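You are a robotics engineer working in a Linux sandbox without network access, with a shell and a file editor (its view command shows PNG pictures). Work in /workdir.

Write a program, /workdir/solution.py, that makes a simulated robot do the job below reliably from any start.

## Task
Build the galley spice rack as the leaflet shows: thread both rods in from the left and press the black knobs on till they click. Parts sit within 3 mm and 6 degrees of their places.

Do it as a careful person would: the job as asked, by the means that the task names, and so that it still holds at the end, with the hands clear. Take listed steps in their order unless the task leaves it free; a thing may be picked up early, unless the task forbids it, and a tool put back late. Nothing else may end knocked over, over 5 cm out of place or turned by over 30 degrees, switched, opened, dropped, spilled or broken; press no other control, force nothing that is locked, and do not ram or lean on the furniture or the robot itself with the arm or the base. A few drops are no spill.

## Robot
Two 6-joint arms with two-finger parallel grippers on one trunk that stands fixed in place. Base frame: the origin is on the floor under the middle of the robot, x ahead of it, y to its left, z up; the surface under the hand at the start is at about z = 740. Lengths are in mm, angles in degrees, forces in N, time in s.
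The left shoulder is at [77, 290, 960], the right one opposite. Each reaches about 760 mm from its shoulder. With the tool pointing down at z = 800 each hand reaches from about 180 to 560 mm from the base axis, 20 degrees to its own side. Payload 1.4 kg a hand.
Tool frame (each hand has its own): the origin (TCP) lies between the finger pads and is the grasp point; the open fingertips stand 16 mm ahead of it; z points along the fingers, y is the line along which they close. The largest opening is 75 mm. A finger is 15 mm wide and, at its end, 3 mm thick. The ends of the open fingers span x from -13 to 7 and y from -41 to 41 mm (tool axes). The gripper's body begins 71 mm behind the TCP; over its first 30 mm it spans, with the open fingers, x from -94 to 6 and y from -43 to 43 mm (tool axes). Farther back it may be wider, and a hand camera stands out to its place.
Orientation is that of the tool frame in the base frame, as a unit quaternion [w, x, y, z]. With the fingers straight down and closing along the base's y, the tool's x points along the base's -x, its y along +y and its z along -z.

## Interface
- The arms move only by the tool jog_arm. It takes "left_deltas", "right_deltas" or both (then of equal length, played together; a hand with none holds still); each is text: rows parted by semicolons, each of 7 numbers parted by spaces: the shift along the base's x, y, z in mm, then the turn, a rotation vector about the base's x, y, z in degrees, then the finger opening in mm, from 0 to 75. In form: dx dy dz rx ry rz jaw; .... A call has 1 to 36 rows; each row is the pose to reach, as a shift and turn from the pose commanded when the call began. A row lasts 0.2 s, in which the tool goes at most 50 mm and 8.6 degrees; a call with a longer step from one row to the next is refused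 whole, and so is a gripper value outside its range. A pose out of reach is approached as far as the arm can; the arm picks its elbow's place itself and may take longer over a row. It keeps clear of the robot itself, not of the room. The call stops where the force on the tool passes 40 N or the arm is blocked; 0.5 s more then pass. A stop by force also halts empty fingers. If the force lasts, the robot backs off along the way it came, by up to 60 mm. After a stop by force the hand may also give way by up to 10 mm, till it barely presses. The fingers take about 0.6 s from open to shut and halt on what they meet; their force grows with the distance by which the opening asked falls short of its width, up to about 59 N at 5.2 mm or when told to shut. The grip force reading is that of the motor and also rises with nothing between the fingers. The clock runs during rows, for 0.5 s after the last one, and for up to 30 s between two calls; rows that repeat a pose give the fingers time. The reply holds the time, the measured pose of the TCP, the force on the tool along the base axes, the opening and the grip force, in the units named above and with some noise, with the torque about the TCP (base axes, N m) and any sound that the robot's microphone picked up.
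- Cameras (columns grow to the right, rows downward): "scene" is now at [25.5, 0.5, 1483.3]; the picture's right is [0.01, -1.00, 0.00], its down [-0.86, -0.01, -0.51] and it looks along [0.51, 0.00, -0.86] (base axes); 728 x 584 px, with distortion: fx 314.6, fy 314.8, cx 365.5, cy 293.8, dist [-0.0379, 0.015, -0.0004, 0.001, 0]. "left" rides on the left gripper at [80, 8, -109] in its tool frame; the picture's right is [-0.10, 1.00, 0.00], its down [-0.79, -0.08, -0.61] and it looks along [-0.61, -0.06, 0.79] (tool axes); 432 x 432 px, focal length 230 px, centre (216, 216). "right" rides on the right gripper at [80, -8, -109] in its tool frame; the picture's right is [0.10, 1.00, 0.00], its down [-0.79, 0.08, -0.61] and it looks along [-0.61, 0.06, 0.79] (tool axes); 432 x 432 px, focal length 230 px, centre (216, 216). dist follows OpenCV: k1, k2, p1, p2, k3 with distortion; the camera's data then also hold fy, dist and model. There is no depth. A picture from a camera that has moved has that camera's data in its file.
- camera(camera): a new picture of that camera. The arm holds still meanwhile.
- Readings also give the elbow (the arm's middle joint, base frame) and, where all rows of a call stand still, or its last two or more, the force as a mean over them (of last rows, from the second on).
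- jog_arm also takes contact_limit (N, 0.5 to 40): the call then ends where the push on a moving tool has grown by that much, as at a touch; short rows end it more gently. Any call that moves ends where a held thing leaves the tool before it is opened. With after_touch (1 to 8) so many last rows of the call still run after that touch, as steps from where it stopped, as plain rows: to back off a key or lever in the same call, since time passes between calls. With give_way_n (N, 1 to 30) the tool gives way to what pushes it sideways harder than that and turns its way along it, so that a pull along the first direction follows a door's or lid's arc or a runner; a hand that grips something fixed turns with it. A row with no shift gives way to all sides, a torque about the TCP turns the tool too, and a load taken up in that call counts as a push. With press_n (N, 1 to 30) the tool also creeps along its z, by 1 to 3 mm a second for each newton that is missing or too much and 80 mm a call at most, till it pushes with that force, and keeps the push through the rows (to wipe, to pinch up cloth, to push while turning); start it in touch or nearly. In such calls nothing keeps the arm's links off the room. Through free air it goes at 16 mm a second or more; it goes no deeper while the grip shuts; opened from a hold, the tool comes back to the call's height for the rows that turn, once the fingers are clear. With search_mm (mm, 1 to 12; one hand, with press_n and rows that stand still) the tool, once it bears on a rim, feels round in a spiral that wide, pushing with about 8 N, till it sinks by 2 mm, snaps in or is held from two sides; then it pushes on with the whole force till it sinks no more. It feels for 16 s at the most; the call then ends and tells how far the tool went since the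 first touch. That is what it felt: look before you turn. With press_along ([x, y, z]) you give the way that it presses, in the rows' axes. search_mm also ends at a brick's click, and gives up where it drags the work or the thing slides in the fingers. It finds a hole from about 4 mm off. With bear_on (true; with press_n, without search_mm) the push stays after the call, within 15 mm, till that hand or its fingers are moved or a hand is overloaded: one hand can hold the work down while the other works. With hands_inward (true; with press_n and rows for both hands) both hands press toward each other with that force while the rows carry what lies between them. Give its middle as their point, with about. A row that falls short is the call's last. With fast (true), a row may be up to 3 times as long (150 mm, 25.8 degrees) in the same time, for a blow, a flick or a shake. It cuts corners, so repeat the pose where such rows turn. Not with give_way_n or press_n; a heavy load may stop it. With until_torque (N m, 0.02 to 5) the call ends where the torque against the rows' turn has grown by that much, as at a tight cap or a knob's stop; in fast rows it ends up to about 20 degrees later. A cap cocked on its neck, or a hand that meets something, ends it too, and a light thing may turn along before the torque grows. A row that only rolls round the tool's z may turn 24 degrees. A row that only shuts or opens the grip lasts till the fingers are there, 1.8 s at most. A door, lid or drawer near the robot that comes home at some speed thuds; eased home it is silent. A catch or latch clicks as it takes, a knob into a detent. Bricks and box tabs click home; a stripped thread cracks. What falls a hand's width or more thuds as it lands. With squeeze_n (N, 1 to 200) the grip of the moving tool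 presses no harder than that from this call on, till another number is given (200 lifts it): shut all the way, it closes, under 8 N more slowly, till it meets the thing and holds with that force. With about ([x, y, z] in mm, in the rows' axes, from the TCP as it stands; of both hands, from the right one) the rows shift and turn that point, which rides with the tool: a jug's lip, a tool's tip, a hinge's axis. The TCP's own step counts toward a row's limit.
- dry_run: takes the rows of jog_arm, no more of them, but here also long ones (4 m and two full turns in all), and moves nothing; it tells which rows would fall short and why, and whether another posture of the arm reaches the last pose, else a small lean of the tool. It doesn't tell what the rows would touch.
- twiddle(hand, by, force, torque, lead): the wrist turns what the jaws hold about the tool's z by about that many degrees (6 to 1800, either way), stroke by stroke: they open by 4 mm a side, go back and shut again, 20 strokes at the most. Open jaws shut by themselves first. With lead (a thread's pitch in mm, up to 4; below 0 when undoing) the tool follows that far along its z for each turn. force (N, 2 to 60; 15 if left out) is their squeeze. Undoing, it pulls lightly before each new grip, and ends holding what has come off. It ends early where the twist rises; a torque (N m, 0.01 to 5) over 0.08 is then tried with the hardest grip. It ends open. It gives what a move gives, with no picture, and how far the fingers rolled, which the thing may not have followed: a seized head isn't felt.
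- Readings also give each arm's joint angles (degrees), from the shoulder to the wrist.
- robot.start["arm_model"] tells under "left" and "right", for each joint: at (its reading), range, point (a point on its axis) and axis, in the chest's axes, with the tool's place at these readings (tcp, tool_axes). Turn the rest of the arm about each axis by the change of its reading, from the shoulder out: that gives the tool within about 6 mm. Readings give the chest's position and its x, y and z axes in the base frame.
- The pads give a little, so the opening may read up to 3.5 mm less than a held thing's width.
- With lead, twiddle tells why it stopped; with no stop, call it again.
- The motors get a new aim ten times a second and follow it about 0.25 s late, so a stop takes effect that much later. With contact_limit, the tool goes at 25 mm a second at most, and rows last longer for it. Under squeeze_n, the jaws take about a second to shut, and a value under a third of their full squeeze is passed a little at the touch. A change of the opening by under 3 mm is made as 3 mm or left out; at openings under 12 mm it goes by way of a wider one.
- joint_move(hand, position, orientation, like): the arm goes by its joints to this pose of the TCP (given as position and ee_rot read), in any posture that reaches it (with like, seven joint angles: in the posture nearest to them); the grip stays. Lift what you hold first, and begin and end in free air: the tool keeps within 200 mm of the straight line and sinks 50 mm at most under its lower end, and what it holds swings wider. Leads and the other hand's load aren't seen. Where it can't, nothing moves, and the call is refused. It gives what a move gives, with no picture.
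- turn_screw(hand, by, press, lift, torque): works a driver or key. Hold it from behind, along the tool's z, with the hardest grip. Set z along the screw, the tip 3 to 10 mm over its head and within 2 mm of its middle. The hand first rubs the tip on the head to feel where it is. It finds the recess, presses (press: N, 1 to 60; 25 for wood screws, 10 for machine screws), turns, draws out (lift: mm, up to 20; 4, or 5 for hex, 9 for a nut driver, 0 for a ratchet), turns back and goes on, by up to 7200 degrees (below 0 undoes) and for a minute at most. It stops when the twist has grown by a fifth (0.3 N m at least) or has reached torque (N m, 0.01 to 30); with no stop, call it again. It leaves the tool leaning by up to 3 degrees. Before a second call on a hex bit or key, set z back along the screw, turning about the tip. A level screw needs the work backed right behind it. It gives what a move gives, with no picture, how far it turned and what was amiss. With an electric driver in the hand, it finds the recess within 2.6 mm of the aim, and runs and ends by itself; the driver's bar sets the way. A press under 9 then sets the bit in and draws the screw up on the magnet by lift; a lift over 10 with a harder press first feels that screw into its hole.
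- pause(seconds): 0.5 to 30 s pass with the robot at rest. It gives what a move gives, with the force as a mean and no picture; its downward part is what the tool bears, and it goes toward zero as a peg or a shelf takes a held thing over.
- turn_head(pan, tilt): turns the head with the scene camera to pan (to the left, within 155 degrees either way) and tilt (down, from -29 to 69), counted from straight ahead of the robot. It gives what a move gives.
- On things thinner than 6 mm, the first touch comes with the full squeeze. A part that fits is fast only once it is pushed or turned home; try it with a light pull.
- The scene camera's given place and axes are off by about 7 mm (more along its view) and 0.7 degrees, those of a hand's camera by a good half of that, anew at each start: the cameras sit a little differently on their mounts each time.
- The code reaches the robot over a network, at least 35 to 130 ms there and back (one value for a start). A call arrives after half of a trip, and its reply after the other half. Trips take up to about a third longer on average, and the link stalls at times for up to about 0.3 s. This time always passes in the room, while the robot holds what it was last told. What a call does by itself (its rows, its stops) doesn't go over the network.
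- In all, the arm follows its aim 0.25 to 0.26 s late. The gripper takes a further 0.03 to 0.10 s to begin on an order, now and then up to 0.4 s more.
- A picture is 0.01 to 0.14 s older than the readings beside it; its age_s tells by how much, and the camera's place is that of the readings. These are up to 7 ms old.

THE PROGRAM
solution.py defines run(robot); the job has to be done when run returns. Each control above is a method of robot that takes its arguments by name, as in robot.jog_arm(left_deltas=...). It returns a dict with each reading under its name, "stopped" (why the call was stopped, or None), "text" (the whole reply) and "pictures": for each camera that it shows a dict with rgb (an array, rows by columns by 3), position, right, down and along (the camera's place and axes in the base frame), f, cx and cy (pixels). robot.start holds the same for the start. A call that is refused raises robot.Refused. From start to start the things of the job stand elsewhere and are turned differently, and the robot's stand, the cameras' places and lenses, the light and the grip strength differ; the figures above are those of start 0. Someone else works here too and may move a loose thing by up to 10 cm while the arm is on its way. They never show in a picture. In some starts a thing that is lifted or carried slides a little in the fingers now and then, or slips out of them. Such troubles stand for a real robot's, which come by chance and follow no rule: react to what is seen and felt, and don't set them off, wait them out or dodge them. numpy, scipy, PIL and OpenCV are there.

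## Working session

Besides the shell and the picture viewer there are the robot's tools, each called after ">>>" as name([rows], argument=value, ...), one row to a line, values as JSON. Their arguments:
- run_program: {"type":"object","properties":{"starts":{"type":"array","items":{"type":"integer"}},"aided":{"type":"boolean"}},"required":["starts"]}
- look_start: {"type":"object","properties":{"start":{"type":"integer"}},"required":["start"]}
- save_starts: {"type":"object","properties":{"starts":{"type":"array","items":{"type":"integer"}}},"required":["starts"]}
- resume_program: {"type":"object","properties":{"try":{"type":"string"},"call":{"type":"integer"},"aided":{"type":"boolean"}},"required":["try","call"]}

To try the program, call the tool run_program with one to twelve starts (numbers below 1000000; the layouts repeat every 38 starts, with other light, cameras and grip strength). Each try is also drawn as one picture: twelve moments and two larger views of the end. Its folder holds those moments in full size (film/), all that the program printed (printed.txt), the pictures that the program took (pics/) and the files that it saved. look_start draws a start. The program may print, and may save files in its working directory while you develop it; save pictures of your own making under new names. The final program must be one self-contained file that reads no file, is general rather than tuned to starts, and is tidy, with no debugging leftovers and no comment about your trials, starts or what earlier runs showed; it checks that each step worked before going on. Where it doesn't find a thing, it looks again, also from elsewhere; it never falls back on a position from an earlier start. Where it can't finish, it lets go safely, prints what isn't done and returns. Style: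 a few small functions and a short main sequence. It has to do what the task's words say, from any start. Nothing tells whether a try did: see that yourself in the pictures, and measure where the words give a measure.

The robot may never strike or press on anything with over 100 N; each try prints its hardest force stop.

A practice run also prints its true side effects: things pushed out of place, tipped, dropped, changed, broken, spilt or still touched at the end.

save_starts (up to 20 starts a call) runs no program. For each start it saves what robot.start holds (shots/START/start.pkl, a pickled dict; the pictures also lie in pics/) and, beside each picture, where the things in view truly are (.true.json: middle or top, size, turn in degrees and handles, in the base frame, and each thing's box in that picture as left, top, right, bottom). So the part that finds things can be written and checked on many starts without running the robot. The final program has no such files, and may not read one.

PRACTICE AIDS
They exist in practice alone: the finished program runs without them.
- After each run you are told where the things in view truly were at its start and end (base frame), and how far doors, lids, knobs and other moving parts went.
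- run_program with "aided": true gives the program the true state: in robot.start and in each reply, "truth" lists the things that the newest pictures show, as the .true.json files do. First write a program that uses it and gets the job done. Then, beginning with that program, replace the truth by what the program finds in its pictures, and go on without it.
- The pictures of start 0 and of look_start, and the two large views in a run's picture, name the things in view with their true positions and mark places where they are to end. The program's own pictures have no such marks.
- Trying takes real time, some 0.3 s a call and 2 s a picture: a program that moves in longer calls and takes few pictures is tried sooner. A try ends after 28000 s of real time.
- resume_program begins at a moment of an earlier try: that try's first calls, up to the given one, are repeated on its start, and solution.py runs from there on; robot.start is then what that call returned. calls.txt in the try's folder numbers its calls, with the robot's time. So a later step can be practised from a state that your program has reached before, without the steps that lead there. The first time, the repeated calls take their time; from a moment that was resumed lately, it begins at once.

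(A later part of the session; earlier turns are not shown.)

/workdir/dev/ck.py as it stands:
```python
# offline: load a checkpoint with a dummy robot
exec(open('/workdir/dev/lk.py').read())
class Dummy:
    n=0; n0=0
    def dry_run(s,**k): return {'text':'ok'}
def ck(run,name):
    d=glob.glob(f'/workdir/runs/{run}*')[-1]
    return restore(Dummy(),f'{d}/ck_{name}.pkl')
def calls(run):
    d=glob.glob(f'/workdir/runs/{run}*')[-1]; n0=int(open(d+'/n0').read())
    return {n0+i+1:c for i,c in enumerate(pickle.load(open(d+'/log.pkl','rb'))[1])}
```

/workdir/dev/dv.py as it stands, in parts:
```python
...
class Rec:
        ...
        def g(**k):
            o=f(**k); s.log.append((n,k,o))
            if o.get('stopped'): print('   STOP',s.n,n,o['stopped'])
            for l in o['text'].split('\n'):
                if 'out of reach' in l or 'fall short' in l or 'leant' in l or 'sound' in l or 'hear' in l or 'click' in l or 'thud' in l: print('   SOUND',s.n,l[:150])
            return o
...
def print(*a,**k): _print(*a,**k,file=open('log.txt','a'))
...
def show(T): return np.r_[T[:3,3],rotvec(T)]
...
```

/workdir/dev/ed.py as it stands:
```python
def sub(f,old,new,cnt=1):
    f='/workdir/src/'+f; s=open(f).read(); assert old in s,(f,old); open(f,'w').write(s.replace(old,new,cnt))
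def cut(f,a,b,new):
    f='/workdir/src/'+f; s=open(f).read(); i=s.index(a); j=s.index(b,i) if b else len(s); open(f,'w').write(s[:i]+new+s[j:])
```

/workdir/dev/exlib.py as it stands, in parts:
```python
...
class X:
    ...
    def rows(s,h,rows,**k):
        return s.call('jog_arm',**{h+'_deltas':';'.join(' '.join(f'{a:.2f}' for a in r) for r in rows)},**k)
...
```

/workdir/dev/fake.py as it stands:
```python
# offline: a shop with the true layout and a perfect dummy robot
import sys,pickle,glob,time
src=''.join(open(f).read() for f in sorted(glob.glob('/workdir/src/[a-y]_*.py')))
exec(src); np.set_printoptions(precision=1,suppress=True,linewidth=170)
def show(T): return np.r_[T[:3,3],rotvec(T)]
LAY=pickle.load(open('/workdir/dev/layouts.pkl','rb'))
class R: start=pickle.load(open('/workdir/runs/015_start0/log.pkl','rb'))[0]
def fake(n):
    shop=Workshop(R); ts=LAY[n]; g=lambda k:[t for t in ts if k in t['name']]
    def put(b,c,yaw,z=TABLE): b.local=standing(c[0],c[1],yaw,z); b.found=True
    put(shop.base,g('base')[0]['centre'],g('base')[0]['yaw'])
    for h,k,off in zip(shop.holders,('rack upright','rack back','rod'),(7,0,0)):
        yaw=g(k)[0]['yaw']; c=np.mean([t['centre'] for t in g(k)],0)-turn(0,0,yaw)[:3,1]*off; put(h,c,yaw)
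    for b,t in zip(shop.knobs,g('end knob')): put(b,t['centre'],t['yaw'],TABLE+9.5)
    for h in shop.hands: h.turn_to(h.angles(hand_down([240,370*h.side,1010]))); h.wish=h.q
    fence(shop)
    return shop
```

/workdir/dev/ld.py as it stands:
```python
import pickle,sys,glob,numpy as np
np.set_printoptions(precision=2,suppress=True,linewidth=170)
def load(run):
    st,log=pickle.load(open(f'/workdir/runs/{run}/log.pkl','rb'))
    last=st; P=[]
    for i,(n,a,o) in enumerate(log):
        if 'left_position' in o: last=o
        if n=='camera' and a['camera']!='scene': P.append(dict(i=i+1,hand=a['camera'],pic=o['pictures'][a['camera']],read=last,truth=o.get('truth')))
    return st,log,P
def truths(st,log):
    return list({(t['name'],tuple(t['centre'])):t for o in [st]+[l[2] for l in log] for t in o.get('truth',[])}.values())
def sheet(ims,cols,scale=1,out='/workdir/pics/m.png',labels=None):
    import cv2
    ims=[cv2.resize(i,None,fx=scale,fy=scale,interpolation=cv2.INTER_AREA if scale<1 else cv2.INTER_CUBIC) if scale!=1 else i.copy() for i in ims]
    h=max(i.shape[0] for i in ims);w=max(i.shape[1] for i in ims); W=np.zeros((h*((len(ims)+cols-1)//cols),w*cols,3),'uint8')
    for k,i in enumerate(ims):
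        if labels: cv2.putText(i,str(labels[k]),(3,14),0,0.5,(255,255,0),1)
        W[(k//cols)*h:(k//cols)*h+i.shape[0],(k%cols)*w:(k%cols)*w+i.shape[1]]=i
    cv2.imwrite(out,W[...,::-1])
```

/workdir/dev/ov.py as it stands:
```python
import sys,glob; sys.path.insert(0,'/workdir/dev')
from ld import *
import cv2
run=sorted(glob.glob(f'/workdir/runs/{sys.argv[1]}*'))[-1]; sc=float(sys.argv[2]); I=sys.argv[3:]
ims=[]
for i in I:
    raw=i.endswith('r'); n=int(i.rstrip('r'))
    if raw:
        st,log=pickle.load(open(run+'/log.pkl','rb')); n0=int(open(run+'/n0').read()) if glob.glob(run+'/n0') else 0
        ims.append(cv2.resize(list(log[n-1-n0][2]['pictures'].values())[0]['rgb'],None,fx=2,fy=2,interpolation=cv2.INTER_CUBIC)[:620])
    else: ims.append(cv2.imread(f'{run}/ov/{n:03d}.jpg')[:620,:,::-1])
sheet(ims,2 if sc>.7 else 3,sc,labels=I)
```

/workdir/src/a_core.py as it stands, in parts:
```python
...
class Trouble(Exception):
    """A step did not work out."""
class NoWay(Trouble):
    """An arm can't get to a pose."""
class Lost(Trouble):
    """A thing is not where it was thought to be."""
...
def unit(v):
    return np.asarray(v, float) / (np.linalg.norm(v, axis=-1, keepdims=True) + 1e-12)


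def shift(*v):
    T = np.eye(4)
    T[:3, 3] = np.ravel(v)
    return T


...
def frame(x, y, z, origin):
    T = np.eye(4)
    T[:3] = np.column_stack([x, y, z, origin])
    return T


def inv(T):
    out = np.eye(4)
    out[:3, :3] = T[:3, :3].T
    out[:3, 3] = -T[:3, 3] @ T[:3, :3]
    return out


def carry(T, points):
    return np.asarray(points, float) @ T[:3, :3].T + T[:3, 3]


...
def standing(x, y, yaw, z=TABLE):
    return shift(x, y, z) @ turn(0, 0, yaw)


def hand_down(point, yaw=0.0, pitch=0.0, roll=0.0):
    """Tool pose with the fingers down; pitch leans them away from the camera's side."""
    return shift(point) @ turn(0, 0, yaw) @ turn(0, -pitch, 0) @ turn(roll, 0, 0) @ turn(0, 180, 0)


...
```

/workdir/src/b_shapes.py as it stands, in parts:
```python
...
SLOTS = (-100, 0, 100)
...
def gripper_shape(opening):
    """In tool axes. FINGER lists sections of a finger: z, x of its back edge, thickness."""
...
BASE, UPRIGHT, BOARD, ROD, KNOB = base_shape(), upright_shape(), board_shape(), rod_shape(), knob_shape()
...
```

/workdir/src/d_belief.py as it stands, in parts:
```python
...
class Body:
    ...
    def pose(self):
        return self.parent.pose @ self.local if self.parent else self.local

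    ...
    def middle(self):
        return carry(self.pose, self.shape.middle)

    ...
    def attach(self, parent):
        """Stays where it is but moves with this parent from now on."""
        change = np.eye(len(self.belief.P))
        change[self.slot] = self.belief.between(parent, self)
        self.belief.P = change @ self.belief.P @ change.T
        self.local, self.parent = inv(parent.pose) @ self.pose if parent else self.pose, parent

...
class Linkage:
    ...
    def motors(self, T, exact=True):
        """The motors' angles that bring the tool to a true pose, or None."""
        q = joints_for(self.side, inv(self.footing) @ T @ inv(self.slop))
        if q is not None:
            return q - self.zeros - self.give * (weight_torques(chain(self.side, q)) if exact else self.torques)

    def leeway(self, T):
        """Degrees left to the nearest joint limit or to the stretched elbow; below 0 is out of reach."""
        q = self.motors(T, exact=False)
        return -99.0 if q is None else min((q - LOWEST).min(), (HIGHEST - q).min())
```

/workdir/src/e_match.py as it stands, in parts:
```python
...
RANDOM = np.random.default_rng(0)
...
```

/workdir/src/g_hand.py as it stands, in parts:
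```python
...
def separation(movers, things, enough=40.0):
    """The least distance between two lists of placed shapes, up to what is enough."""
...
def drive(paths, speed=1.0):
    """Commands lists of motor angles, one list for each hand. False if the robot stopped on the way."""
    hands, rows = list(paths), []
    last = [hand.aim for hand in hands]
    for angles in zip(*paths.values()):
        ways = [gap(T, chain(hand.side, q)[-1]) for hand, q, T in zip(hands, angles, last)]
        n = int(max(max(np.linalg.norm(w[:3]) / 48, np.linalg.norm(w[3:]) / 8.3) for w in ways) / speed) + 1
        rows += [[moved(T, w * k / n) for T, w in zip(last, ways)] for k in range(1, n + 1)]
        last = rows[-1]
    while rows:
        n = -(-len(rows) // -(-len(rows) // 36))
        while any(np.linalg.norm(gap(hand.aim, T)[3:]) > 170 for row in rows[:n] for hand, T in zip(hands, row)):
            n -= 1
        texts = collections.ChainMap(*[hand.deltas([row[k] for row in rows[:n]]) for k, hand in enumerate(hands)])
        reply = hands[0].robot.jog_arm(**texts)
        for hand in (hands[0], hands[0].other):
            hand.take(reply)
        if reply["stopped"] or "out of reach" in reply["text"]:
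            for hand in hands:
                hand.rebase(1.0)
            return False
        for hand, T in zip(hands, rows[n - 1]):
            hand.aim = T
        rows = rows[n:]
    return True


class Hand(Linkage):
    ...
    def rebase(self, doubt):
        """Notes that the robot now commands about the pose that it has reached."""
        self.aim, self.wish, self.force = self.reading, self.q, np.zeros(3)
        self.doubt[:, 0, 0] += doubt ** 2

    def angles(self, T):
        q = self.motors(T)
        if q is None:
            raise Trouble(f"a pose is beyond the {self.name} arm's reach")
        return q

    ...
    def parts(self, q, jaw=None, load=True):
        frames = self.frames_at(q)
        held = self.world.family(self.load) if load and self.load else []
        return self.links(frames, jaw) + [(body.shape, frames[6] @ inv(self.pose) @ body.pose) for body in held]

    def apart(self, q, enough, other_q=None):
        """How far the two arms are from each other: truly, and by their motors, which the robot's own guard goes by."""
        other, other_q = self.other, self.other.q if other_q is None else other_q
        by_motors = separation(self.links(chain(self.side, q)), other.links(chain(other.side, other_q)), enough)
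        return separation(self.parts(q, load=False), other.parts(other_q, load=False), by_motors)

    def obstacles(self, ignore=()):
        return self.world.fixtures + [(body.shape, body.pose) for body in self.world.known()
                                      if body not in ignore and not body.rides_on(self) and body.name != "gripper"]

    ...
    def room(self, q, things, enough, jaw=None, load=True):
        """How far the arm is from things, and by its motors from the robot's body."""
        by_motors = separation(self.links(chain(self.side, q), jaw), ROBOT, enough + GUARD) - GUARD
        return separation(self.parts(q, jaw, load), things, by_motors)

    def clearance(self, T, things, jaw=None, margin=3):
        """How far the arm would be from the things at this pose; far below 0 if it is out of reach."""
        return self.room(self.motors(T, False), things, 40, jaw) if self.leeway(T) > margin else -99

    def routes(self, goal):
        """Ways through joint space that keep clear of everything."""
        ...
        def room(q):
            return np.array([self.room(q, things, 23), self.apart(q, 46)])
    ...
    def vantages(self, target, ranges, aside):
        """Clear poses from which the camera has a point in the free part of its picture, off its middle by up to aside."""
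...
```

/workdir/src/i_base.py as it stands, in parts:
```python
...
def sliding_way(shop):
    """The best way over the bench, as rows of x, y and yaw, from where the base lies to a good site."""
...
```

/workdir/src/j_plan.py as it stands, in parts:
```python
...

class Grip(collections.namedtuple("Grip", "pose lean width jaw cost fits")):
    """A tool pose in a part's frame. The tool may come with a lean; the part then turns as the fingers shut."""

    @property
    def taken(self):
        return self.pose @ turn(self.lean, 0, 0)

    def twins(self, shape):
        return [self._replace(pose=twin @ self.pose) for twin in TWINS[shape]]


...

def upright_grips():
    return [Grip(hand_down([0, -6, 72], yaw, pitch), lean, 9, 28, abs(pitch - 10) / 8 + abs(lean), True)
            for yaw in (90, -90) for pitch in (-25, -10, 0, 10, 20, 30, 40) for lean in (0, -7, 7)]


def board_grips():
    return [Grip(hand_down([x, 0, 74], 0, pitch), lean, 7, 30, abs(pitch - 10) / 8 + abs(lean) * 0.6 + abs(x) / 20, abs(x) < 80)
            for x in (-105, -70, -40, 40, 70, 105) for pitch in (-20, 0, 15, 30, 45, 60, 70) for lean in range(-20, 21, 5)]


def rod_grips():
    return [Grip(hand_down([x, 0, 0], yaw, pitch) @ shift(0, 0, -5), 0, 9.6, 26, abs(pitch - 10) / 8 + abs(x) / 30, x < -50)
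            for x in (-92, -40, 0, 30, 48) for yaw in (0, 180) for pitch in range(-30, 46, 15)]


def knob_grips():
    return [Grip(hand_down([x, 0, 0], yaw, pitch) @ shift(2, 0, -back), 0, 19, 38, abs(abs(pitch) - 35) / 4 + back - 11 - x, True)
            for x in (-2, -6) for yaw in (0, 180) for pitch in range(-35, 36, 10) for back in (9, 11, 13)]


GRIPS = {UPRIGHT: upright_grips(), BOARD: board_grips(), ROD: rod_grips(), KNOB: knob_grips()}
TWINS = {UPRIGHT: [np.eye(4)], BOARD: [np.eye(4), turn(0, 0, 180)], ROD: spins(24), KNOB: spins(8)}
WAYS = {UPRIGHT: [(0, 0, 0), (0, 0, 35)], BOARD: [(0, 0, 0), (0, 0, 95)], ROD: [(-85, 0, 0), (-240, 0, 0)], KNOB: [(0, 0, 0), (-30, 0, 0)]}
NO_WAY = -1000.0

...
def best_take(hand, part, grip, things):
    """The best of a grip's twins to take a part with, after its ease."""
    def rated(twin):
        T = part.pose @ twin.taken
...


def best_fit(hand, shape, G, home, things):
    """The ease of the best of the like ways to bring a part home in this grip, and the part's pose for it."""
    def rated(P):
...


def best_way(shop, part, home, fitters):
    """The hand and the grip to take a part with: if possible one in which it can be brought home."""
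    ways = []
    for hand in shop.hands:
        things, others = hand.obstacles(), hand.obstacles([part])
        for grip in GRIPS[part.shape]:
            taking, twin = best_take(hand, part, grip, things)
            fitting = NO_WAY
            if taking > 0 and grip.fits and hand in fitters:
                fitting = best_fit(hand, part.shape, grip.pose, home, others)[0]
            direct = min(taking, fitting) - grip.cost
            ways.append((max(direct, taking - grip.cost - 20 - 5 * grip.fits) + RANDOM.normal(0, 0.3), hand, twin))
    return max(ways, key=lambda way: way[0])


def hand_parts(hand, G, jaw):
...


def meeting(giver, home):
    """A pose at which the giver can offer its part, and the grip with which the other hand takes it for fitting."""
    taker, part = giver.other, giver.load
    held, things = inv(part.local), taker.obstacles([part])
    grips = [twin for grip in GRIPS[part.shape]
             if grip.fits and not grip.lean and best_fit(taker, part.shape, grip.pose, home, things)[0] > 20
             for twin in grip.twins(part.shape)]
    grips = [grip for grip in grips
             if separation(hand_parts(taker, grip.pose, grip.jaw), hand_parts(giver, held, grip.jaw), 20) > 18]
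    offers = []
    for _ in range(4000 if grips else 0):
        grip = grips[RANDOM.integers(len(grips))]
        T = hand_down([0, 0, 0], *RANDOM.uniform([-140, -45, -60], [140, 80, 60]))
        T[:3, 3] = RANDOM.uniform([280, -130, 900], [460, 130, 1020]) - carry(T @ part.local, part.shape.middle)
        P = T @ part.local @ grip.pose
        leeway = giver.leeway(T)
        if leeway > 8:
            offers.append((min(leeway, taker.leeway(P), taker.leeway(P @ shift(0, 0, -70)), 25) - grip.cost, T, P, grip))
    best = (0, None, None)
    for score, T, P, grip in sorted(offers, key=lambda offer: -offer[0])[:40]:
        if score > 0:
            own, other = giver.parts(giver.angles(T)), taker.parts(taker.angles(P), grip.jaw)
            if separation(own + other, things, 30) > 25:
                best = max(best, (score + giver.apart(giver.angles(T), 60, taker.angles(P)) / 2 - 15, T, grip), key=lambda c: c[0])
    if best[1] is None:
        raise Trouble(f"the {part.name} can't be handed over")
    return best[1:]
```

```bash
cd /workdir; cat > /tmp/a.py <<'E'
exec(open('/workdir/dev/ck.py').read())
for run,name in (('064_start1','3x0'),('064_start1','5x0'),('064_start2','3x0')):
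    shop=ck(run,name); L,R=shop.hands
    print(run,name,'L',L.q.round(),'R',R.q.round(),R.wish.round(),show(R.pose).round(),'jaw',R.width)
    t=time.time(); tgt=carry(L.load.pose,[0,0,0])
    P=list(itertools.islice(R.vantages(tgt,(160,290),.6),25)); print(len(P),time.time()-t)
    things=R.obstacles()+L.parts(L.q,load=False)
    print('start room',R.room(R.wish,things,23),R.apart(R.wish,46))
    for T in P[:8]:
        q=R.angles(T); t=time.time(); r=next(R.routes(q),None); print(q.round(),R.room(q,things,40),R.apart(q,70),None if r is None else len(r),round(time.time()-t,2))
E
python3 /tmp/a.py
```

```text
064_start1 3x0 L [-56.  41. -16.  63.   9. -59.] R [-16.  -9.  15.  80.  -2. -15.] [-16.  -9.  15.  80.  -2. -16.] [ 242. -369. 1013.    0.  179.   -1.] jaw 75.0
1 3.5338282585144043
start room 23 46
[-5. 48. -8. 74. 38.  6.] 40 66.7627114140733 20 0.06
064_start1 5x0 L [-54.  35. -22.  60.  -5.  29.] R [-16.  -9.  15.  80.  -2. -15.] [-17.  -9.  15.  80.  -2. -16.] [ 239. -370. 1013.    1.  180.   -0.] jaw 75.0
1 2.834988832473755
start room 23 46
[-8. 33.  1. 80. 38. -9.] 40 67.88063510327558 14 0.05
064_start2 3x0 L [-56.  39. -10.  63.   8. -39.] R [-18.  -9.  16.  86.  -2. -18.] [-18.  -9.  17.  85.  -2. -18.] [ 239. -371. 1011.   -0.  180.    0.] jaw 74.9
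0 3.216465711593628
start room 23 46
```

```bash
cd /workdir; cat > /tmp/a.py <<'E'
exec(open('/workdir/dev/ck.py').read())
for run,name in (('064_start1','3x0'),('064_start1','5x0'),('064_start2','3x0')):
    shop=ck(run,name); L,R=shop.hands; self=R
    target=carry(L.load.pose,[0,0,0]); ranges=(160,290); aside=.6
    print('target',target.round(),'L',show(L.pose).round(), 'Lcam',L.camera.pose[:3,3].round(),'wrist',L.frames[3][:3,3].round())
    things, mount = self.obstacles(), self.camera.local; c=collections.Counter(); rows=[]
    for k in range(4000):
            a=RANDOM.uniform([-140, -35, -50], [140, 60, 50]); T = hand_down([0, 0, 0], *a)
            sight = (T @ mount)[:3, :3] @ unit([0, -0.45, 1] + RANDOM.uniform(-1, 1, 3) * [aside, aside / 2, 0]); r=(RANDOM.uniform(*ranges) + k / 50)
            T[:3, 3] = target - sight * r - T[:3, :3] @ mount[:3, 3]
            if not sight[2]<-.3: c['sight']+=1
            elif not self.leeway(T)>6: c['lee']+=1
            else:
                ap=self.apart(self.angles(T), 66); cl=self.clearance(T, things); rows.append([*a,r,ap,cl])
                c[ap>65,cl>25]+=1
    print(c); rows=np.array(rows); g=rows[rows[:,5]>25]; print(g[np.argsort(-g[:,4])][:8].round())
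E
python3 /tmp/a.py
```

```text
target [297. -35. 787.] L [285. -44. 857. -10. 176.  10.] Lcam [198. -54. 955.] wrist [ 319.  -64. 1099.]
Counter({'lee': 2001, (np.False_, np.False_): 1123, 'sight': 432, (np.False_, True): 431, (True, np.False_): 12, (True, True): 1})
[[-10. -31.  37. 326.  66.  40.]
 [ 26.  -8.  38. 313.  63.  34.]
 [ -9. -21.  32. 310.  60.  40.]
 [-14.  -7.  38. 258.  49.  29.]
 [-23. -20.  28. 293.  48.  38.]
 [-36.  -6.  31. 347.  47.  32.]
 [-14. -12.  34. 357.  46.  40.]
 [ 11.  10.  41. 288.  45.  29.]]
target [320. -15. 856.] L [326. -55. 929. 110. 128. -14.] Lcam [ 321.   49. 1009.] wrist [ 316.  -45. 1173.]
Counter({'lee': 2362, (np.False_, np.False_): 850, 'sight': 430, (np.False_, np.True_): 332, (True, np.False_): 25, (True, True): 1})
[[  -0.  -22.   43.  356.   66.   40.]
 [ -29.   -2.   48.  340.   65.   28.]
 [-116.  -31.  -37.  265.   57.   33.]
 [ -26.  -24.   39.  310.   53.   34.]
 [ -68.  -32.   17.  280.   52.   26.]
 [ -47.  -26.   43.  298.   44.   27.]
 [ -61.  -31.   26.  312.   33.   30.]
 [  15.   12.   39.  283.   31.   40.]]
target [295. -20. 787.] L [281. -24. 858.  24. 173.   9.] Lcam [193.  -5. 961.] wrist [ 305.  -52. 1100.]
Counter({'lee': 2265, (np.False_, np.False_): 941, 'sight': 405, (np.False_, True): 368, (True, np.False_): 21})
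[[ -22.  -29.   49.  327.   62.   29.]
 [   1.   14.   44.  306.   50.   40.]
 [-136.  -30.  -41.  357.   50.   40.]
 [ -10.  -20.   48.  315.   49.   40.]
 [ -44.  -32.   33.  313.   48.   40.]
 [ -98.  -27.  -24.  275.   42.   40.]
 [  11.  -24.   29.  242.   42.   28.]
 [  75.   53.   -5.  345.   40.   33.]]
```

```bash
cd /workdir; cat > /tmp/a.py <<'E'
exec(open('/workdir/dev/ck.py').read())
for run,name in (('064_start1','3x0'),('064_start1','5x0'),('064_start2','3x0')):
    shop=ck(run,name); L,R=shop.hands; self=R
    target=carry(L.load.pose,[0,0,0]); ranges=(180,420); aside=.7
    things, mount = self.obstacles(), self.camera.local; c=collections.Counter(); rows=[]
    for k in range(8000):
            a=RANDOM.uniform([-170, -60, -85], [170, 85, 85]); T = hand_down([0, 0, 0], *a); s=RANDOM.uniform(-1, 1, 3) * [aside, aside / 2, 0]
            sight = (T @ mount)[:3, :3] @ unit([0, -0.45, 1] + s); r=(RANDOM.uniform(*ranges))
            T[:3, 3] = target - sight * r - T[:3, :3] @ mount[:3, 3]
            if not sight[2]<-.3: c['sight']+=1
            elif not self.leeway(T)>6: c['lee']+=1
            else:
                ap=self.apart(self.angles(T), 66); cl=self.clearance(T, things); rows.append([*a,*s[:2]*100,sight[2]*100,r,ap,cl])
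                c[bool(ap>50),bool(cl>25)]+=1
    print(c); rows=np.array(rows); g=rows[(rows[:,-1]>25)&(rows[:,-2]>50)]; print(g[np.argsort(g[:,6])][:12].round())
E
python3 /tmp/a.py
```

```text
Counter({'lee': 3552, 'sight': 3093, (False, False): 874, (False, True): 339, (True, False): 108, (True, True): 34})
[[ -46.  -48.   27.   30.   -9.  -58.  278.   66.   33.]
 [ -27.  -42.   38.   23.  -19.  -52.  297.   66.   29.]
 [-127.  -45.  -31.  -40.   -7.  -59.  327.   66.   40.]
 [ -34.  -23.   33.   28.  -14.  -66.  339.   59.   40.]
 [ -66.  -43.   46.  -41.  -32.  -66.  339.   66.   29.]
 [ -17.  -39.   47.   12.  -28.  -48.  341.   66.   40.]
 [-149.  -22.  -56.    8.  -21.  -60.  346.   66.   30.]
 [ -76.  -56.    2.   18.   -6.  -67.  346.   66.   40.]
 [-150.  -22.  -60.   -2.  -34.  -45.  347.   66.   32.]
 [ -46.  -54.   58.  -56.  -33.  -51.  356.   66.   40.]
 [ -49.  -41.   14.   56.  -24.  -59.  357.   66.   40.]
 [ -19.  -29.   31.   44.  -32.  -54.  358.   66.   40.]]
Counter({'lee': 3828, 'sight': 3085, (False, False): 628, (False, True): 265, (True, False): 153, (True, True): 41})
[[ -17.  -28.   38.   60.  -32.  -37.  269.   66.   32.]
 [ -18.  -25.   39.   44.  -35.  -46.  272.   61.   40.]
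 [-126.  -49.  -41.  -53.   -5.  -43.  284.   66.   37.]
 [ -25.  -47.   72.  -65.  -35.  -50.  285.   58.   40.]
 [ -25.  -53.   59.  -27.  -12.  -53.  309.   56.   40.]
 [ -12.   -7.   43.   47.   -8.  -41.  310.   60.   40.]
 [ -14.  -57.   40.   53.   14.  -40.  313.   66.   40.]
 [ -44.  -49.    9.   60.   -0.  -62.  321.   66.   40.]
 [ -29.  -29.   36.   22.  -24.  -61.  327.   53.   40.]
 [ -21.  -14.   28.   68.  -24.  -53.  329.   60.   40.]
 [ -46.  -19.   40.   30.  -32.  -56.  330.   60.   32.]
 [  21.   -7.   36.   53.   27.  -39.  341.   60.   40.]]
Counter({'lee': 3796, 'sight': 2995, (False, False): 761, (False, True): 301, (True, False): 126, (True, True): 21})
[[-109.  -43.  -18.  -64.  -24.  -57.  312.   66.   40.]
 [   8.   -3.   42.   61.   -2.  -30.  316.   66.   28.]
 [-160.  -12.  -64.   -2.  -11.  -46.  320.   58.   40.]
 [   3.  -19.   35.   68.   11.  -37.  337.   66.   34.]
 [-115.  -50.  -29.  -55.  -11.  -50.  342.   66.   27.]
 [ -88.  -60.   26.  -53.    0.  -70.  345.   62.   40.]
 [ -88.  -60.    4.  -62.    2.  -66.  380.   66.   40.]
 [  73.   51.  -11.   41.   -6.  -50.  386.   62.   40.]
 [  30.   46.   40.  -54.   -5.  -51.  387.   66.   28.]
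 [ -88.  -57.    0.    4.  -21.  -59.  388.   66.   40.]
 [  85.   54.  -46.   69.  -19.  -55.  391.   66.   40.]
 [  34.   26.   40.   53.   -8.  -31.  396.   66.   40.]]
```

```bash
cd /workdir; ls runs/064_start1/ov/*.jpg | sed 's/.*\///;s/.jpg//' | tr '\n' ' '; python3 dev/ov.py 064_start1 0.6 369 371 385 388 391 394 2>&1 | tail -1
```

```text
007 010 014 017 020 024 027 030 033 037 040 043 046 051 054 057 060 064 067 071 074 077 082 091 106 111 114 121 126 132 145 152 154 166 169 185 190 192 200 203 216 221 224 234 239 241 248 251 260 265 268 279 284 286 300 305 310 315 318 339 344 346 363 365 382 384 399 402 405 423 426 437 440 444 456 459 484 487 514 521 524 527 530 533 536 539 542 545 TypeError: 'NoneType' object is not subscriptable
```

```bash
cd /workdir; python3 dev/ov.py 064_start1 0.62 363 365 382 384 402 405 2>&1 | tail -1
```

```text
(no output)
```

View /workdir/pics/m.png

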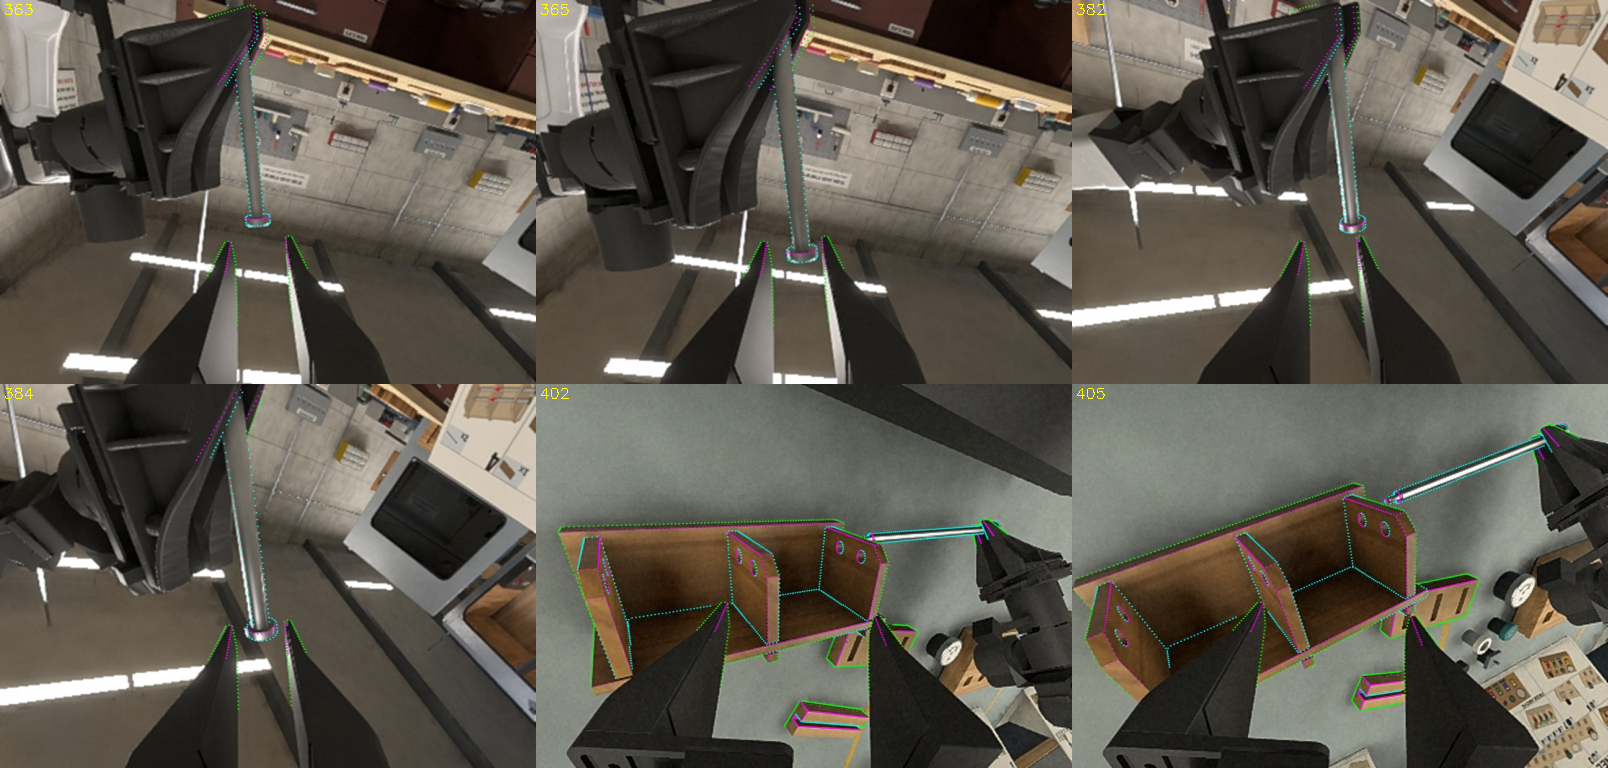

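```bash
cd /workdir
cat > /tmp/a.py <<'E'
exec(open('/workdir/dev/fake.py').read())
for n in range(38):
    shop=fake(n); w=sliding_way(shop); s=standing(*w[-1])
    left,right=shop.hands
    takes = sorted(max(shop.right.leeway(u.pose @ hand_down([0, 0, 110], 90, p)) for p in (0, 15, 30)) for u in shop.uprights)
    needs = [left.leeway(s @ hand_down([x, -28, 50], 0, 10)) for x in (-335, -120)]+[right.leeway(s @ hand_down([150, -28, 46], 180, 35))]
    ups=[(round(left.leeway(s @ hand_down([x, 0, 125], 90, 15))),round(right.leeway(s @ hand_down([x, 0, 125], 90, 15)))) for x in SLOTS]
    room=separation([(BASE,s)],[(b.shape,b.pose) for b in shop.things() if b is not shop.base],99)
    print(n,w[-1].round(),len(w),np.round(needs),ups,np.round(takes),round(room))
E
python3 /tmp/a.py
```

```text
0 [280.   0. -90.] 21 [22. 40. 22.] [(49, 29), (42, 42), (29, 49)] [-99. -99. -99.] 51
1 [280.   0. -90.] 23 [22. 40. 22.] [(49, 29), (42, 42), (29, 49)] [-99. -99. -99.] 39
2 [280.   0. 270.] 18 [22. 40. 22.] [(49, 29), (42, 42), (29, 49)] [-99. -99.  -5.] 99
3 [280.   0. -90.] 27 [22. 40. 22.] [(49, 29), (42, 42), (29, 49)] [-99.  20.  35.] 57
4 [290. -60. 270.] 25 [26. 53. 24.] [(45, 38), (35, 47), (6, 46)] [-99. -11.  34.] 34
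5 [280.   0. 270.] 24 [22. 40. 22.] [(49, 29), (42, 42), (29, 49)] [-99. -99. -99.] 50
6 [ 280. -100.  -90.] 14 [26. 59. 23.] [(42, 42), (29, 49), (-99, 40)] [-99. -99.  24.] 36
7 [290. -20. 270.] 16 [26. 46. 24.] [(48, 32), (40, 44), (25, 50)] [-99. -99. -99.] 32
8 [280.   0. -90.] 16 [22. 40. 22.] [(49, 29), (42, 42), (29, 49)] [-99. -99.  25.] 42
9 [280. -20. -90.] 12 [24. 44. 21.] [(48, 32), (40, 44), (25, 50)] [14. 36. 50.] 34
10 [280.   0. -90.] 17 [22. 40. 22.] [(49, 29), (42, 42), (29, 49)] [-99. -99.  21.] 41
11 [280.   0. 270.] 18 [22. 40. 22.] [(49, 29), (42, 42), (29, 49)] [-99. -99. -99.] 99
12 [280.   0. -90.] 14 [22. 40. 22.] [(49, 29), (42, 42), (29, 49)] [-99. -99. -99.] 71
13 [280.   0. -90.] 19 [22. 40. 22.] [(49, 29), (42, 42), (29, 49)] [-99. -99. -99.] 25
14 [280.   0. -90.] 15 [22. 40. 22.] [(49, 29), (42, 42), (29, 49)] [-99. -99. -99.] 99
15 [ 260. -100.  -82.] 18 [14. 56. 15.] [(41, 45), (28, 49), (-99, 38)] [56. 60. 63.] 24
16 [280.   0. -90.] 13 [22. 40. 22.] [(49, 29), (42, 42), (29, 49)] [-99. -99. -99.] 36
17 [280.   0. 270.] 24 [22. 40. 22.] [(49, 29), (42, 42), (29, 49)] [ 9. 35. 50.] 99
18 [280.   0. 270.] 19 [22. 40. 22.] [(49, 29), (42, 42), (29, 49)] [-99.   2.  36.] 61
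19 [270.   0. -90.] 14 [21. 39. 20.] [(49, 30), (42, 42), (30, 49)] [-99.  11.  31.] 27
20 [280. -20. -90.] 14 [24. 44. 21.] [(48, 32), (40, 44), (25, 50)] [-99. -99. -99.] 30
21 [280.   0. -90.] 23 [22. 40. 22.] [(49, 29), (42, 42), (29, 49)] [-99. -99. -99.] 99
22 [280.   0. -90.] 17 [22. 40. 22.] [(49, 29), (42, 42), (29, 49)] [-99. -99. -99.] 99
23 [280.   0. -90.] 14 [22. 40. 22.] [(49, 29), (42, 42), (29, 49)] [-99. -99. -99.] 59
24 [280.   0. -90.] 17 [22. 40. 22.] [(49, 29), (42, 42), (29, 49)] [-99. -99. -99.] 58
25 [280.   0. -90.] 17 [22. 40. 22.] [(49, 29), (42, 42), (29, 49)] [-99. -99. -99.] 83
26 [290. -60. -90.] 17 [26. 53. 24.] [(45, 38), (35, 47), (6, 46)] [-99.  16.  37.] 36
27 [280.   0. -90.] 13 [22. 40. 22.] [(49, 29), (42, 42), (29, 49)] [-99. -99. -99.] 97
28 [280.   0. -90.] 18 [22. 40. 22.] [(49, 29), (42, 42), (29, 49)] [-99. -99.   9.] 86
29 [280.   0. -90.] 10 [22. 40. 22.] [(49, 29), (42, 42), (29, 49)] [-99. -99. -99.] 63
30 [280.   0. 270.] 17 [22. 40. 22.] [(49, 29), (42, 42), (29, 49)] [-99. -99. -99.] 67
31 [280.   0. -90.] 19 [22. 40. 22.] [(49, 29), (42, 42), (29, 49)] [-99. -99. -99.] 79
32 [280.   0. -90.] 18 [22. 40. 22.] [(49, 29), (42, 42), (29, 49)] [19. 41. 51.] 31
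33 [280.   0. -90.] 15 [22. 40. 22.] [(49, 29), (42, 42), (29, 49)] [-99. -99. -99.] 77
34 [280.   0. -90.] 13 [22. 40. 22.] [(49, 29), (42, 42), (29, 49)] [-99. -99. -99.] 99
35 [ 280. -100.  270.] 20 [26. 59. 23.] [(42, 42), (29, 49), (-99, 40)] [-99.  14.  38.] 41
36 [280.   0. -90.] 13 [22. 40. 22.] [(49, 29), (42, 42), (29, 49)] [-99. -99.  16.] 57
37 [280.   0. -90.] 12 [22. 40. 22.] [(49, 29), (42, 42), (29, 49)] [-99. -99. -99.] 32
```

```bash
cd /workdir; cat > /tmp/a.py <<'E'
exec(open('/workdir/dev/ck.py').read())
shop=ck('064_start4','1'); print(show(shop.base.pose),show(shop.holders[0].pose))
home=shop.base.pose@shift(100,0,18)
for part in shop.uprights:
  for hand in shop.hands:
    things, others = hand.obstacles(), hand.obstacles([part])
    r=[]
    for grip in GRIPS[UPRIGHT]:
        t,tw=best_take(hand,part,grip,things); f=best_fit(hand,UPRIGHT,grip.pose,home,others)[0]
        r.append((round(min(t,f)-grip.cost),round(t),round(f),grip.lean,round(hand.leeway(part.pose@grip.taken))))
    print(part.middle.round(),hand.name,sorted(r)[::-1][:3],max(x[1] for x in r),max(x[2] for x in r))
E
python3 /tmp/a.py
```

```text
[304.72 -69.51 740.04  -0.    -0.   -97.12] [343.46 166.59 740.01   0.01   0.   -89.28]
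[350. 219. 798.] left [(-1000, 34, -1000, 0, 53), (-1000, -1000, -1000, 0, -40), (-1001, 34, -1000, 0, 44)] 34 18
[350. 219. 798.] right [(-1000, -1000, -1000, 0, -99), (-1000, -1000, -1000, 0, -99), (-1001, -1000, 34, 0, -99)] 20 34
[351. 167. 797.] left [(-1000, 34, -1000, 0, 54), (-1000, -1000, -1000, 0, -31), (-1001, 34, -1000, 0, 48)] 34 18
[351. 167. 797.] right [(-1000, -1000, -1000, 0, -99), (-1000, -1000, -1000, 0, -99), (-1001, -1000, 34, 0, -99)] 34 34
[351. 115. 798.] left [(-1000, 34, -1000, 0, 52), (-1000, -1000, -1000, 0, -23), (-1001, 34, -1000, 0, 55)] 34 18
[351. 115. 798.] right [(8, 16, 34, -7, 14), (-1000, 18, -1000, 0, 15), (-1000, -1000, -1000, 0, -5)] 34 34
```

```bash
cd /workdir; cp -r src old/src_ctx7a; python3 - <<'E'
exec(open('dev/ed.py').read())
# ---- vantages, drop detection
cut('g_hand.py','        things, mount = self.obstacles(), self.camera.local\n        for k in range(4000):',None,'''        things, mount = self.obstacles(), self.camera.local
        for k in range(9000):
            bold = min(k / 2000, 1)
            T = hand_down([0, 0, 0], *RANDOM.uniform([-140, -35, -50], [140, 60, 50]) * (1 + 0.3 * bold))
            sight = (T @ mount)[:3, :3] @ unit([0, -0.45, 1] + RANDOM.uniform(-1, 1, 3) * [aside, aside / 2, 0])
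            T[:3, 3] = target - sight * (RANDOM.uniform(*ranges) + 110 * bold) - T[:3, :3] @ mount[:3, 3]
            if sight[2] < -0.3 and self.leeway(T) > 6 and self.apart(self.angles(T), 66) > 65 - 12 * bold:
                if self.clearance(T, things) > 25:
                    yield T
''')
sub('g_hand.py','''        if reply["stopped"] or "out of reach" in reply["text"]:
            for hand in hands:
                hand.rebase(1.0)
            return False
        for hand, T in zip(hands, rows[n - 1]):
            hand.aim = T
        rows = rows[n:]
    return True
''','''        stopped = reply["stopped"] or "out of reach" in reply["text"]
        for hand, T in zip(hands, rows[n - 1]):
            hand.aim = T
            if stopped:
                hand.rebase(1.0)
        for hand in (hands[0], hands[0].other):
            hand.mind_load()
        if stopped:
            return False
        rows = rows[n:]
    return True
''')
sub('g_hand.py','''    def angles(self, T):
        q = self.motors(T)
        if q is None:
            raise Trouble(''','''    def mind_load(self):
        """Notices when the held part has slipped out of the fingers."""
        if self.load and self.width < 2.5:
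            part, self.load = self.load, None
            part.attach(None)
            part.found = False
            raise Lost(part)

    def angles(self, T):
        q = self.motors(T)
        if q is None:
            raise NoWay(''')
# ---- grips
sub('j_plan.py','''"pose lean width jaw cost fits")):
    """A tool pose in a part's frame. The tool may come with a lean; the part then turns as the fingers shut."""''','''"pose lean width jaw cost fits detour")):
    """A tool pose in a part's frame. The tool may come with a lean; the part then turns as the fingers shut.
    With some grips the part can be fitted; detour is the cost of changing to another one."""''')
cut('j_plan.py','def upright_grips():','GRIPS = {','''def upright_grips():
    return [Grip(hand_down([0, -6, 72], yaw, pitch), lean, 9, 28, abs(pitch - 10) / 8 + abs(lean), True, 100)
            for yaw in (90, -90) for pitch in (-25, -10, 0, 10, 20, 30, 40) for lean in (0, -7, 7)]


def board_grips():
    return [Grip(hand_down([x, 0, 74], 0, pitch), lean, 7, 30, abs(pitch - 10) / 8 + abs(lean) * 0.6 + abs(x) / 20,
                 abs(x) < 80, 25 - abs(x) / 20)
            for x in (-105, -70, -40, 40, 70, 105) for pitch in (-20, 0, 15, 30, 45, 60, 70) for lean in range(-20, 21, 5)]


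def rod_grips():
    grips = [Grip(hand_down([x, 0, 0], yaw, pitch) @ shift(0, 0, -5), 0, 9.6, 26, abs(pitch - 10) / 8 + (x + 92) / 30 * (x < -50),
                  x < -50, 24 - x / 10 if x >= 0 else 40)
             for x in (-92, -84, -40, 0, 30, 48) for yaw in (0, 180) for pitch in range(-30, 46, 15)]
    return [grip for grip in grips if separation([(gripper_shape(12), shift(-2, 0, 0) @ grip.pose)], [(ROD, np.eye(4))]) > 0.5]


def knob_grips():
    return [Grip(hand_down([x, 0, 0], yaw, pitch) @ shift(2, 0, -back), 0, 19, 38, abs(abs(pitch) - 35) / 4 + back - 11 - x, True, 25)
            for x in (-2, -6) for yaw in (0, 180) for pitch in range(-35, 36, 10) for back in (9, 11, 13)]


''')
sub('j_plan.py','ROD: [(-85, 0, 0), (-240, 0, 0)]','ROD: [(-78, 0, 0), (-240, 0, 0)]')
sub('j_plan.py','taking - grip.cost - 20 - 5 * grip.fits','taking - grip.cost - grip.detour')
cut('j_plan.py','def meeting(giver, home):',None,'''def meeting(giver, home):
    """A pose at which the giver can offer its part, and the grip with which the other hand takes it for fitting."""
    taker, part = giver.other, giver.load
    held, things = inv(part.local), taker.obstacles([part])
    grips = [twin for grip in GRIPS[part.shape]
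             if grip.fits and not grip.lean and best_fit(taker, part.shape, grip.pose, home, things)[0] > 20
             for twin in grip.twins(part.shape)]
    grips = [grip._replace(jaw=grip.jaw + 10) for grip in grips
             if separation(hand_parts(taker, grip.pose, grip.jaw), hand_parts(giver, held, grip.jaw), 20) > 18]
    offers = []
    for _ in range(12000 if grips else 0):
        grip = grips[RANDOM.integers(len(grips))]
        T = hand_down([0, 0, 0], *RANDOM.uniform([-140, -45, -60], [140, 80, 60]))
        T[:3, 3] = RANDOM.uniform([280, -130, 900], [460, 130, 1020]) - carry(T @ part.local, part.shape.middle)
        P = T @ part.local @ grip.pose
        leeway = giver.leeway(T) if P[2, 2] < 0.3 else 0
        if leeway > 8:
            leeway = min(leeway, taker.leeway(P), taker.leeway(P @ shift(0, 0, -80)), 25)
            if leeway > 8:
                offers.append((leeway - grip.cost - 12 * (P @ taker.camera.local)[2, 2], T, P, grip))
    best = (NO_WAY, None, None)
    for score, T, P, grip in sorted(offers, key=lambda offer: -offer[0])[:80]:
        own, other = giver.parts(giver.angles(T)), taker.parts(taker.angles(P), grip.jaw)
        apart = giver.apart(giver.angles(T), 55, taker.angles(P))
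        if apart > 20 and separation(own + other, things, 30) > 25:
            best = max(best, (score + apart / 2, T, grip), key=lambda c: c[0])
    return best[1:]
''')
E
cat > /tmp/a.py <<'E'
exec(open('/workdir/dev/fake.py').read())
print([(round(g.pose[0,3]),round(np.degrees(np.arcsin(g.pose[0,2]))),round(g.pose[0,0])) for g in GRIPS[ROD] if g.fits])
shop=fake(3); shop.base.local=standing(280,0,-90)
for u,x in zip(shop.uprights,SLOTS): u.put(shift(x,0,18),np.zeros(6),shop.base)
shop.board.put(shift(0,28,18),np.zeros(6),shop.base)
R=shop.right; rod=shop.rods[0]; home=shop.base.pose@shift(4,-28,46)
for g in GRIPS[ROD]:
    if g.pose[0,3]>-10 and abs(g.pose[0,2])<.8 and RANDOM.random()<.4:
        rod.put(inv(g.pose),np.zeros(6),R); R.load=rod; R.hold_grip=g; t=time.time()
        T,gg=meeting(R,home)
        if T is None: print(show(g.pose),'none'); continue
        P=T@rod.local@gg.pose
        print(round(g.pose[0,3]),round(np.degrees(np.arcsin(g.pose[0,2]))),round(g.pose[0,0]),'T z',T[:3,2].round(1),'P z',P[:3,2].round(1),'cam',(P@shop.left.camera.local)[2,2].round(1),'apart',round(R.apart(R.angles(T),60,shop.left.angles(P))),'lee',round(R.leeway(T)),round(shop.left.leeway(P)),'taker',round(gg.pose[0,3]),round(np.degrees(np.arcsin(gg.pose[0,2]))),round(time.time()-t,1))
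E
python3 /tmp/a.py
```

```text
[(-90, -30, -1), (-91, -15, -1), (-92, 0, -1), (-93, 15, -1), (-94, 30, -1), (-90, -30, 1), (-88, -45, 1), (-82, -30, -1), (-83, -15, -1), (-84, 0, -1), (-85, 15, -1), (-86, 30, -1), (-88, 45, -1), (-84, 0, 1), (-83, -15, 1), (-82, -30, 1), (-80, -45, 1)]
1 -15 -1 T z [ 0.2  0.6 -0.8] P z [ 0.1 -0.9 -0.5] cam -0.1 apart 51 lee 57 39 taker -94 30 1.9
0 0 -1 T z [ 0.1  0.9 -0.5] P z [-0.1 -0.9 -0.3] cam -0.4 apart 46 lee 28 28 taker -93 15 1.8
1 -15 1 T z [-0.3  0.8 -0.6] P z [ 0.2 -0.9 -0.4] cam -0.5 apart 45 lee 35 29 taker -84 0 1.8
4 -45 1 T z [ 0.1  0.8 -0.5] P z [-0.1 -0.8 -0.6] cam -0.8 apart 43 lee 40 36 taker -84 0 1.8
31 -15 -1 T z [ 0.1  0.8 -0.5] P z [-0.1 -0.7 -0.8] cam -0.4 apart 57 lee 40 49 taker -86 30 1.8
30 0 -1 T z [ 0.3  0.8 -0.6] P z [-0.4 -0.8 -0.4] cam -0.4 apart 44 lee 40 25 taker -93 15 1.7
28 30 -1 T z [ 0.1  0.9 -0.5] P z [ 0.2 -0.8 -0.5] cam -0.8 apart 22 lee 10 11 taker -86 30 1.2
[ 26.5   0.    3.5   0.  135.    0. ] none
29 15 1 T z [-0.3  0.9 -0.3] P z [ 0.2 -1.   0. ] cam 0.6 apart 25 lee 15 40 taker -84 0 1.6
30 0 1 T z [-0.2  0.9 -0.5] P z [ 0.5 -0.8 -0.2] cam 0.1 apart 31 lee 27 37 taker -84 0 1.7
50 -30 -1 T z [-0.3  0.8 -0.5] P z [ 0.3 -0.7 -0.7] cam -0.3 apart 60 lee 27 41 taker -94 30 1.8
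[ 44.5   0.    3.5   0.  135.    0. ] none
48 0 1 T z [-0.2  0.8 -0.5] P z [ 0.2 -0.5 -0.9] cam -0.6 apart 29 lee 30 48 taker -84 0 1.8
50 -30 1 T z [-0.   0.8 -0.6] P z [ 0.6 -0.1 -0.8] cam -0.7 apart 48 lee 41 47 taker -94 30 1.8
52 -45 1 T z [-0.2  0.8 -0.5] P z [-0.2 -0.7 -0.7] cam -0.9 apart 51 lee 29 37 taker -84 0 1.9
```

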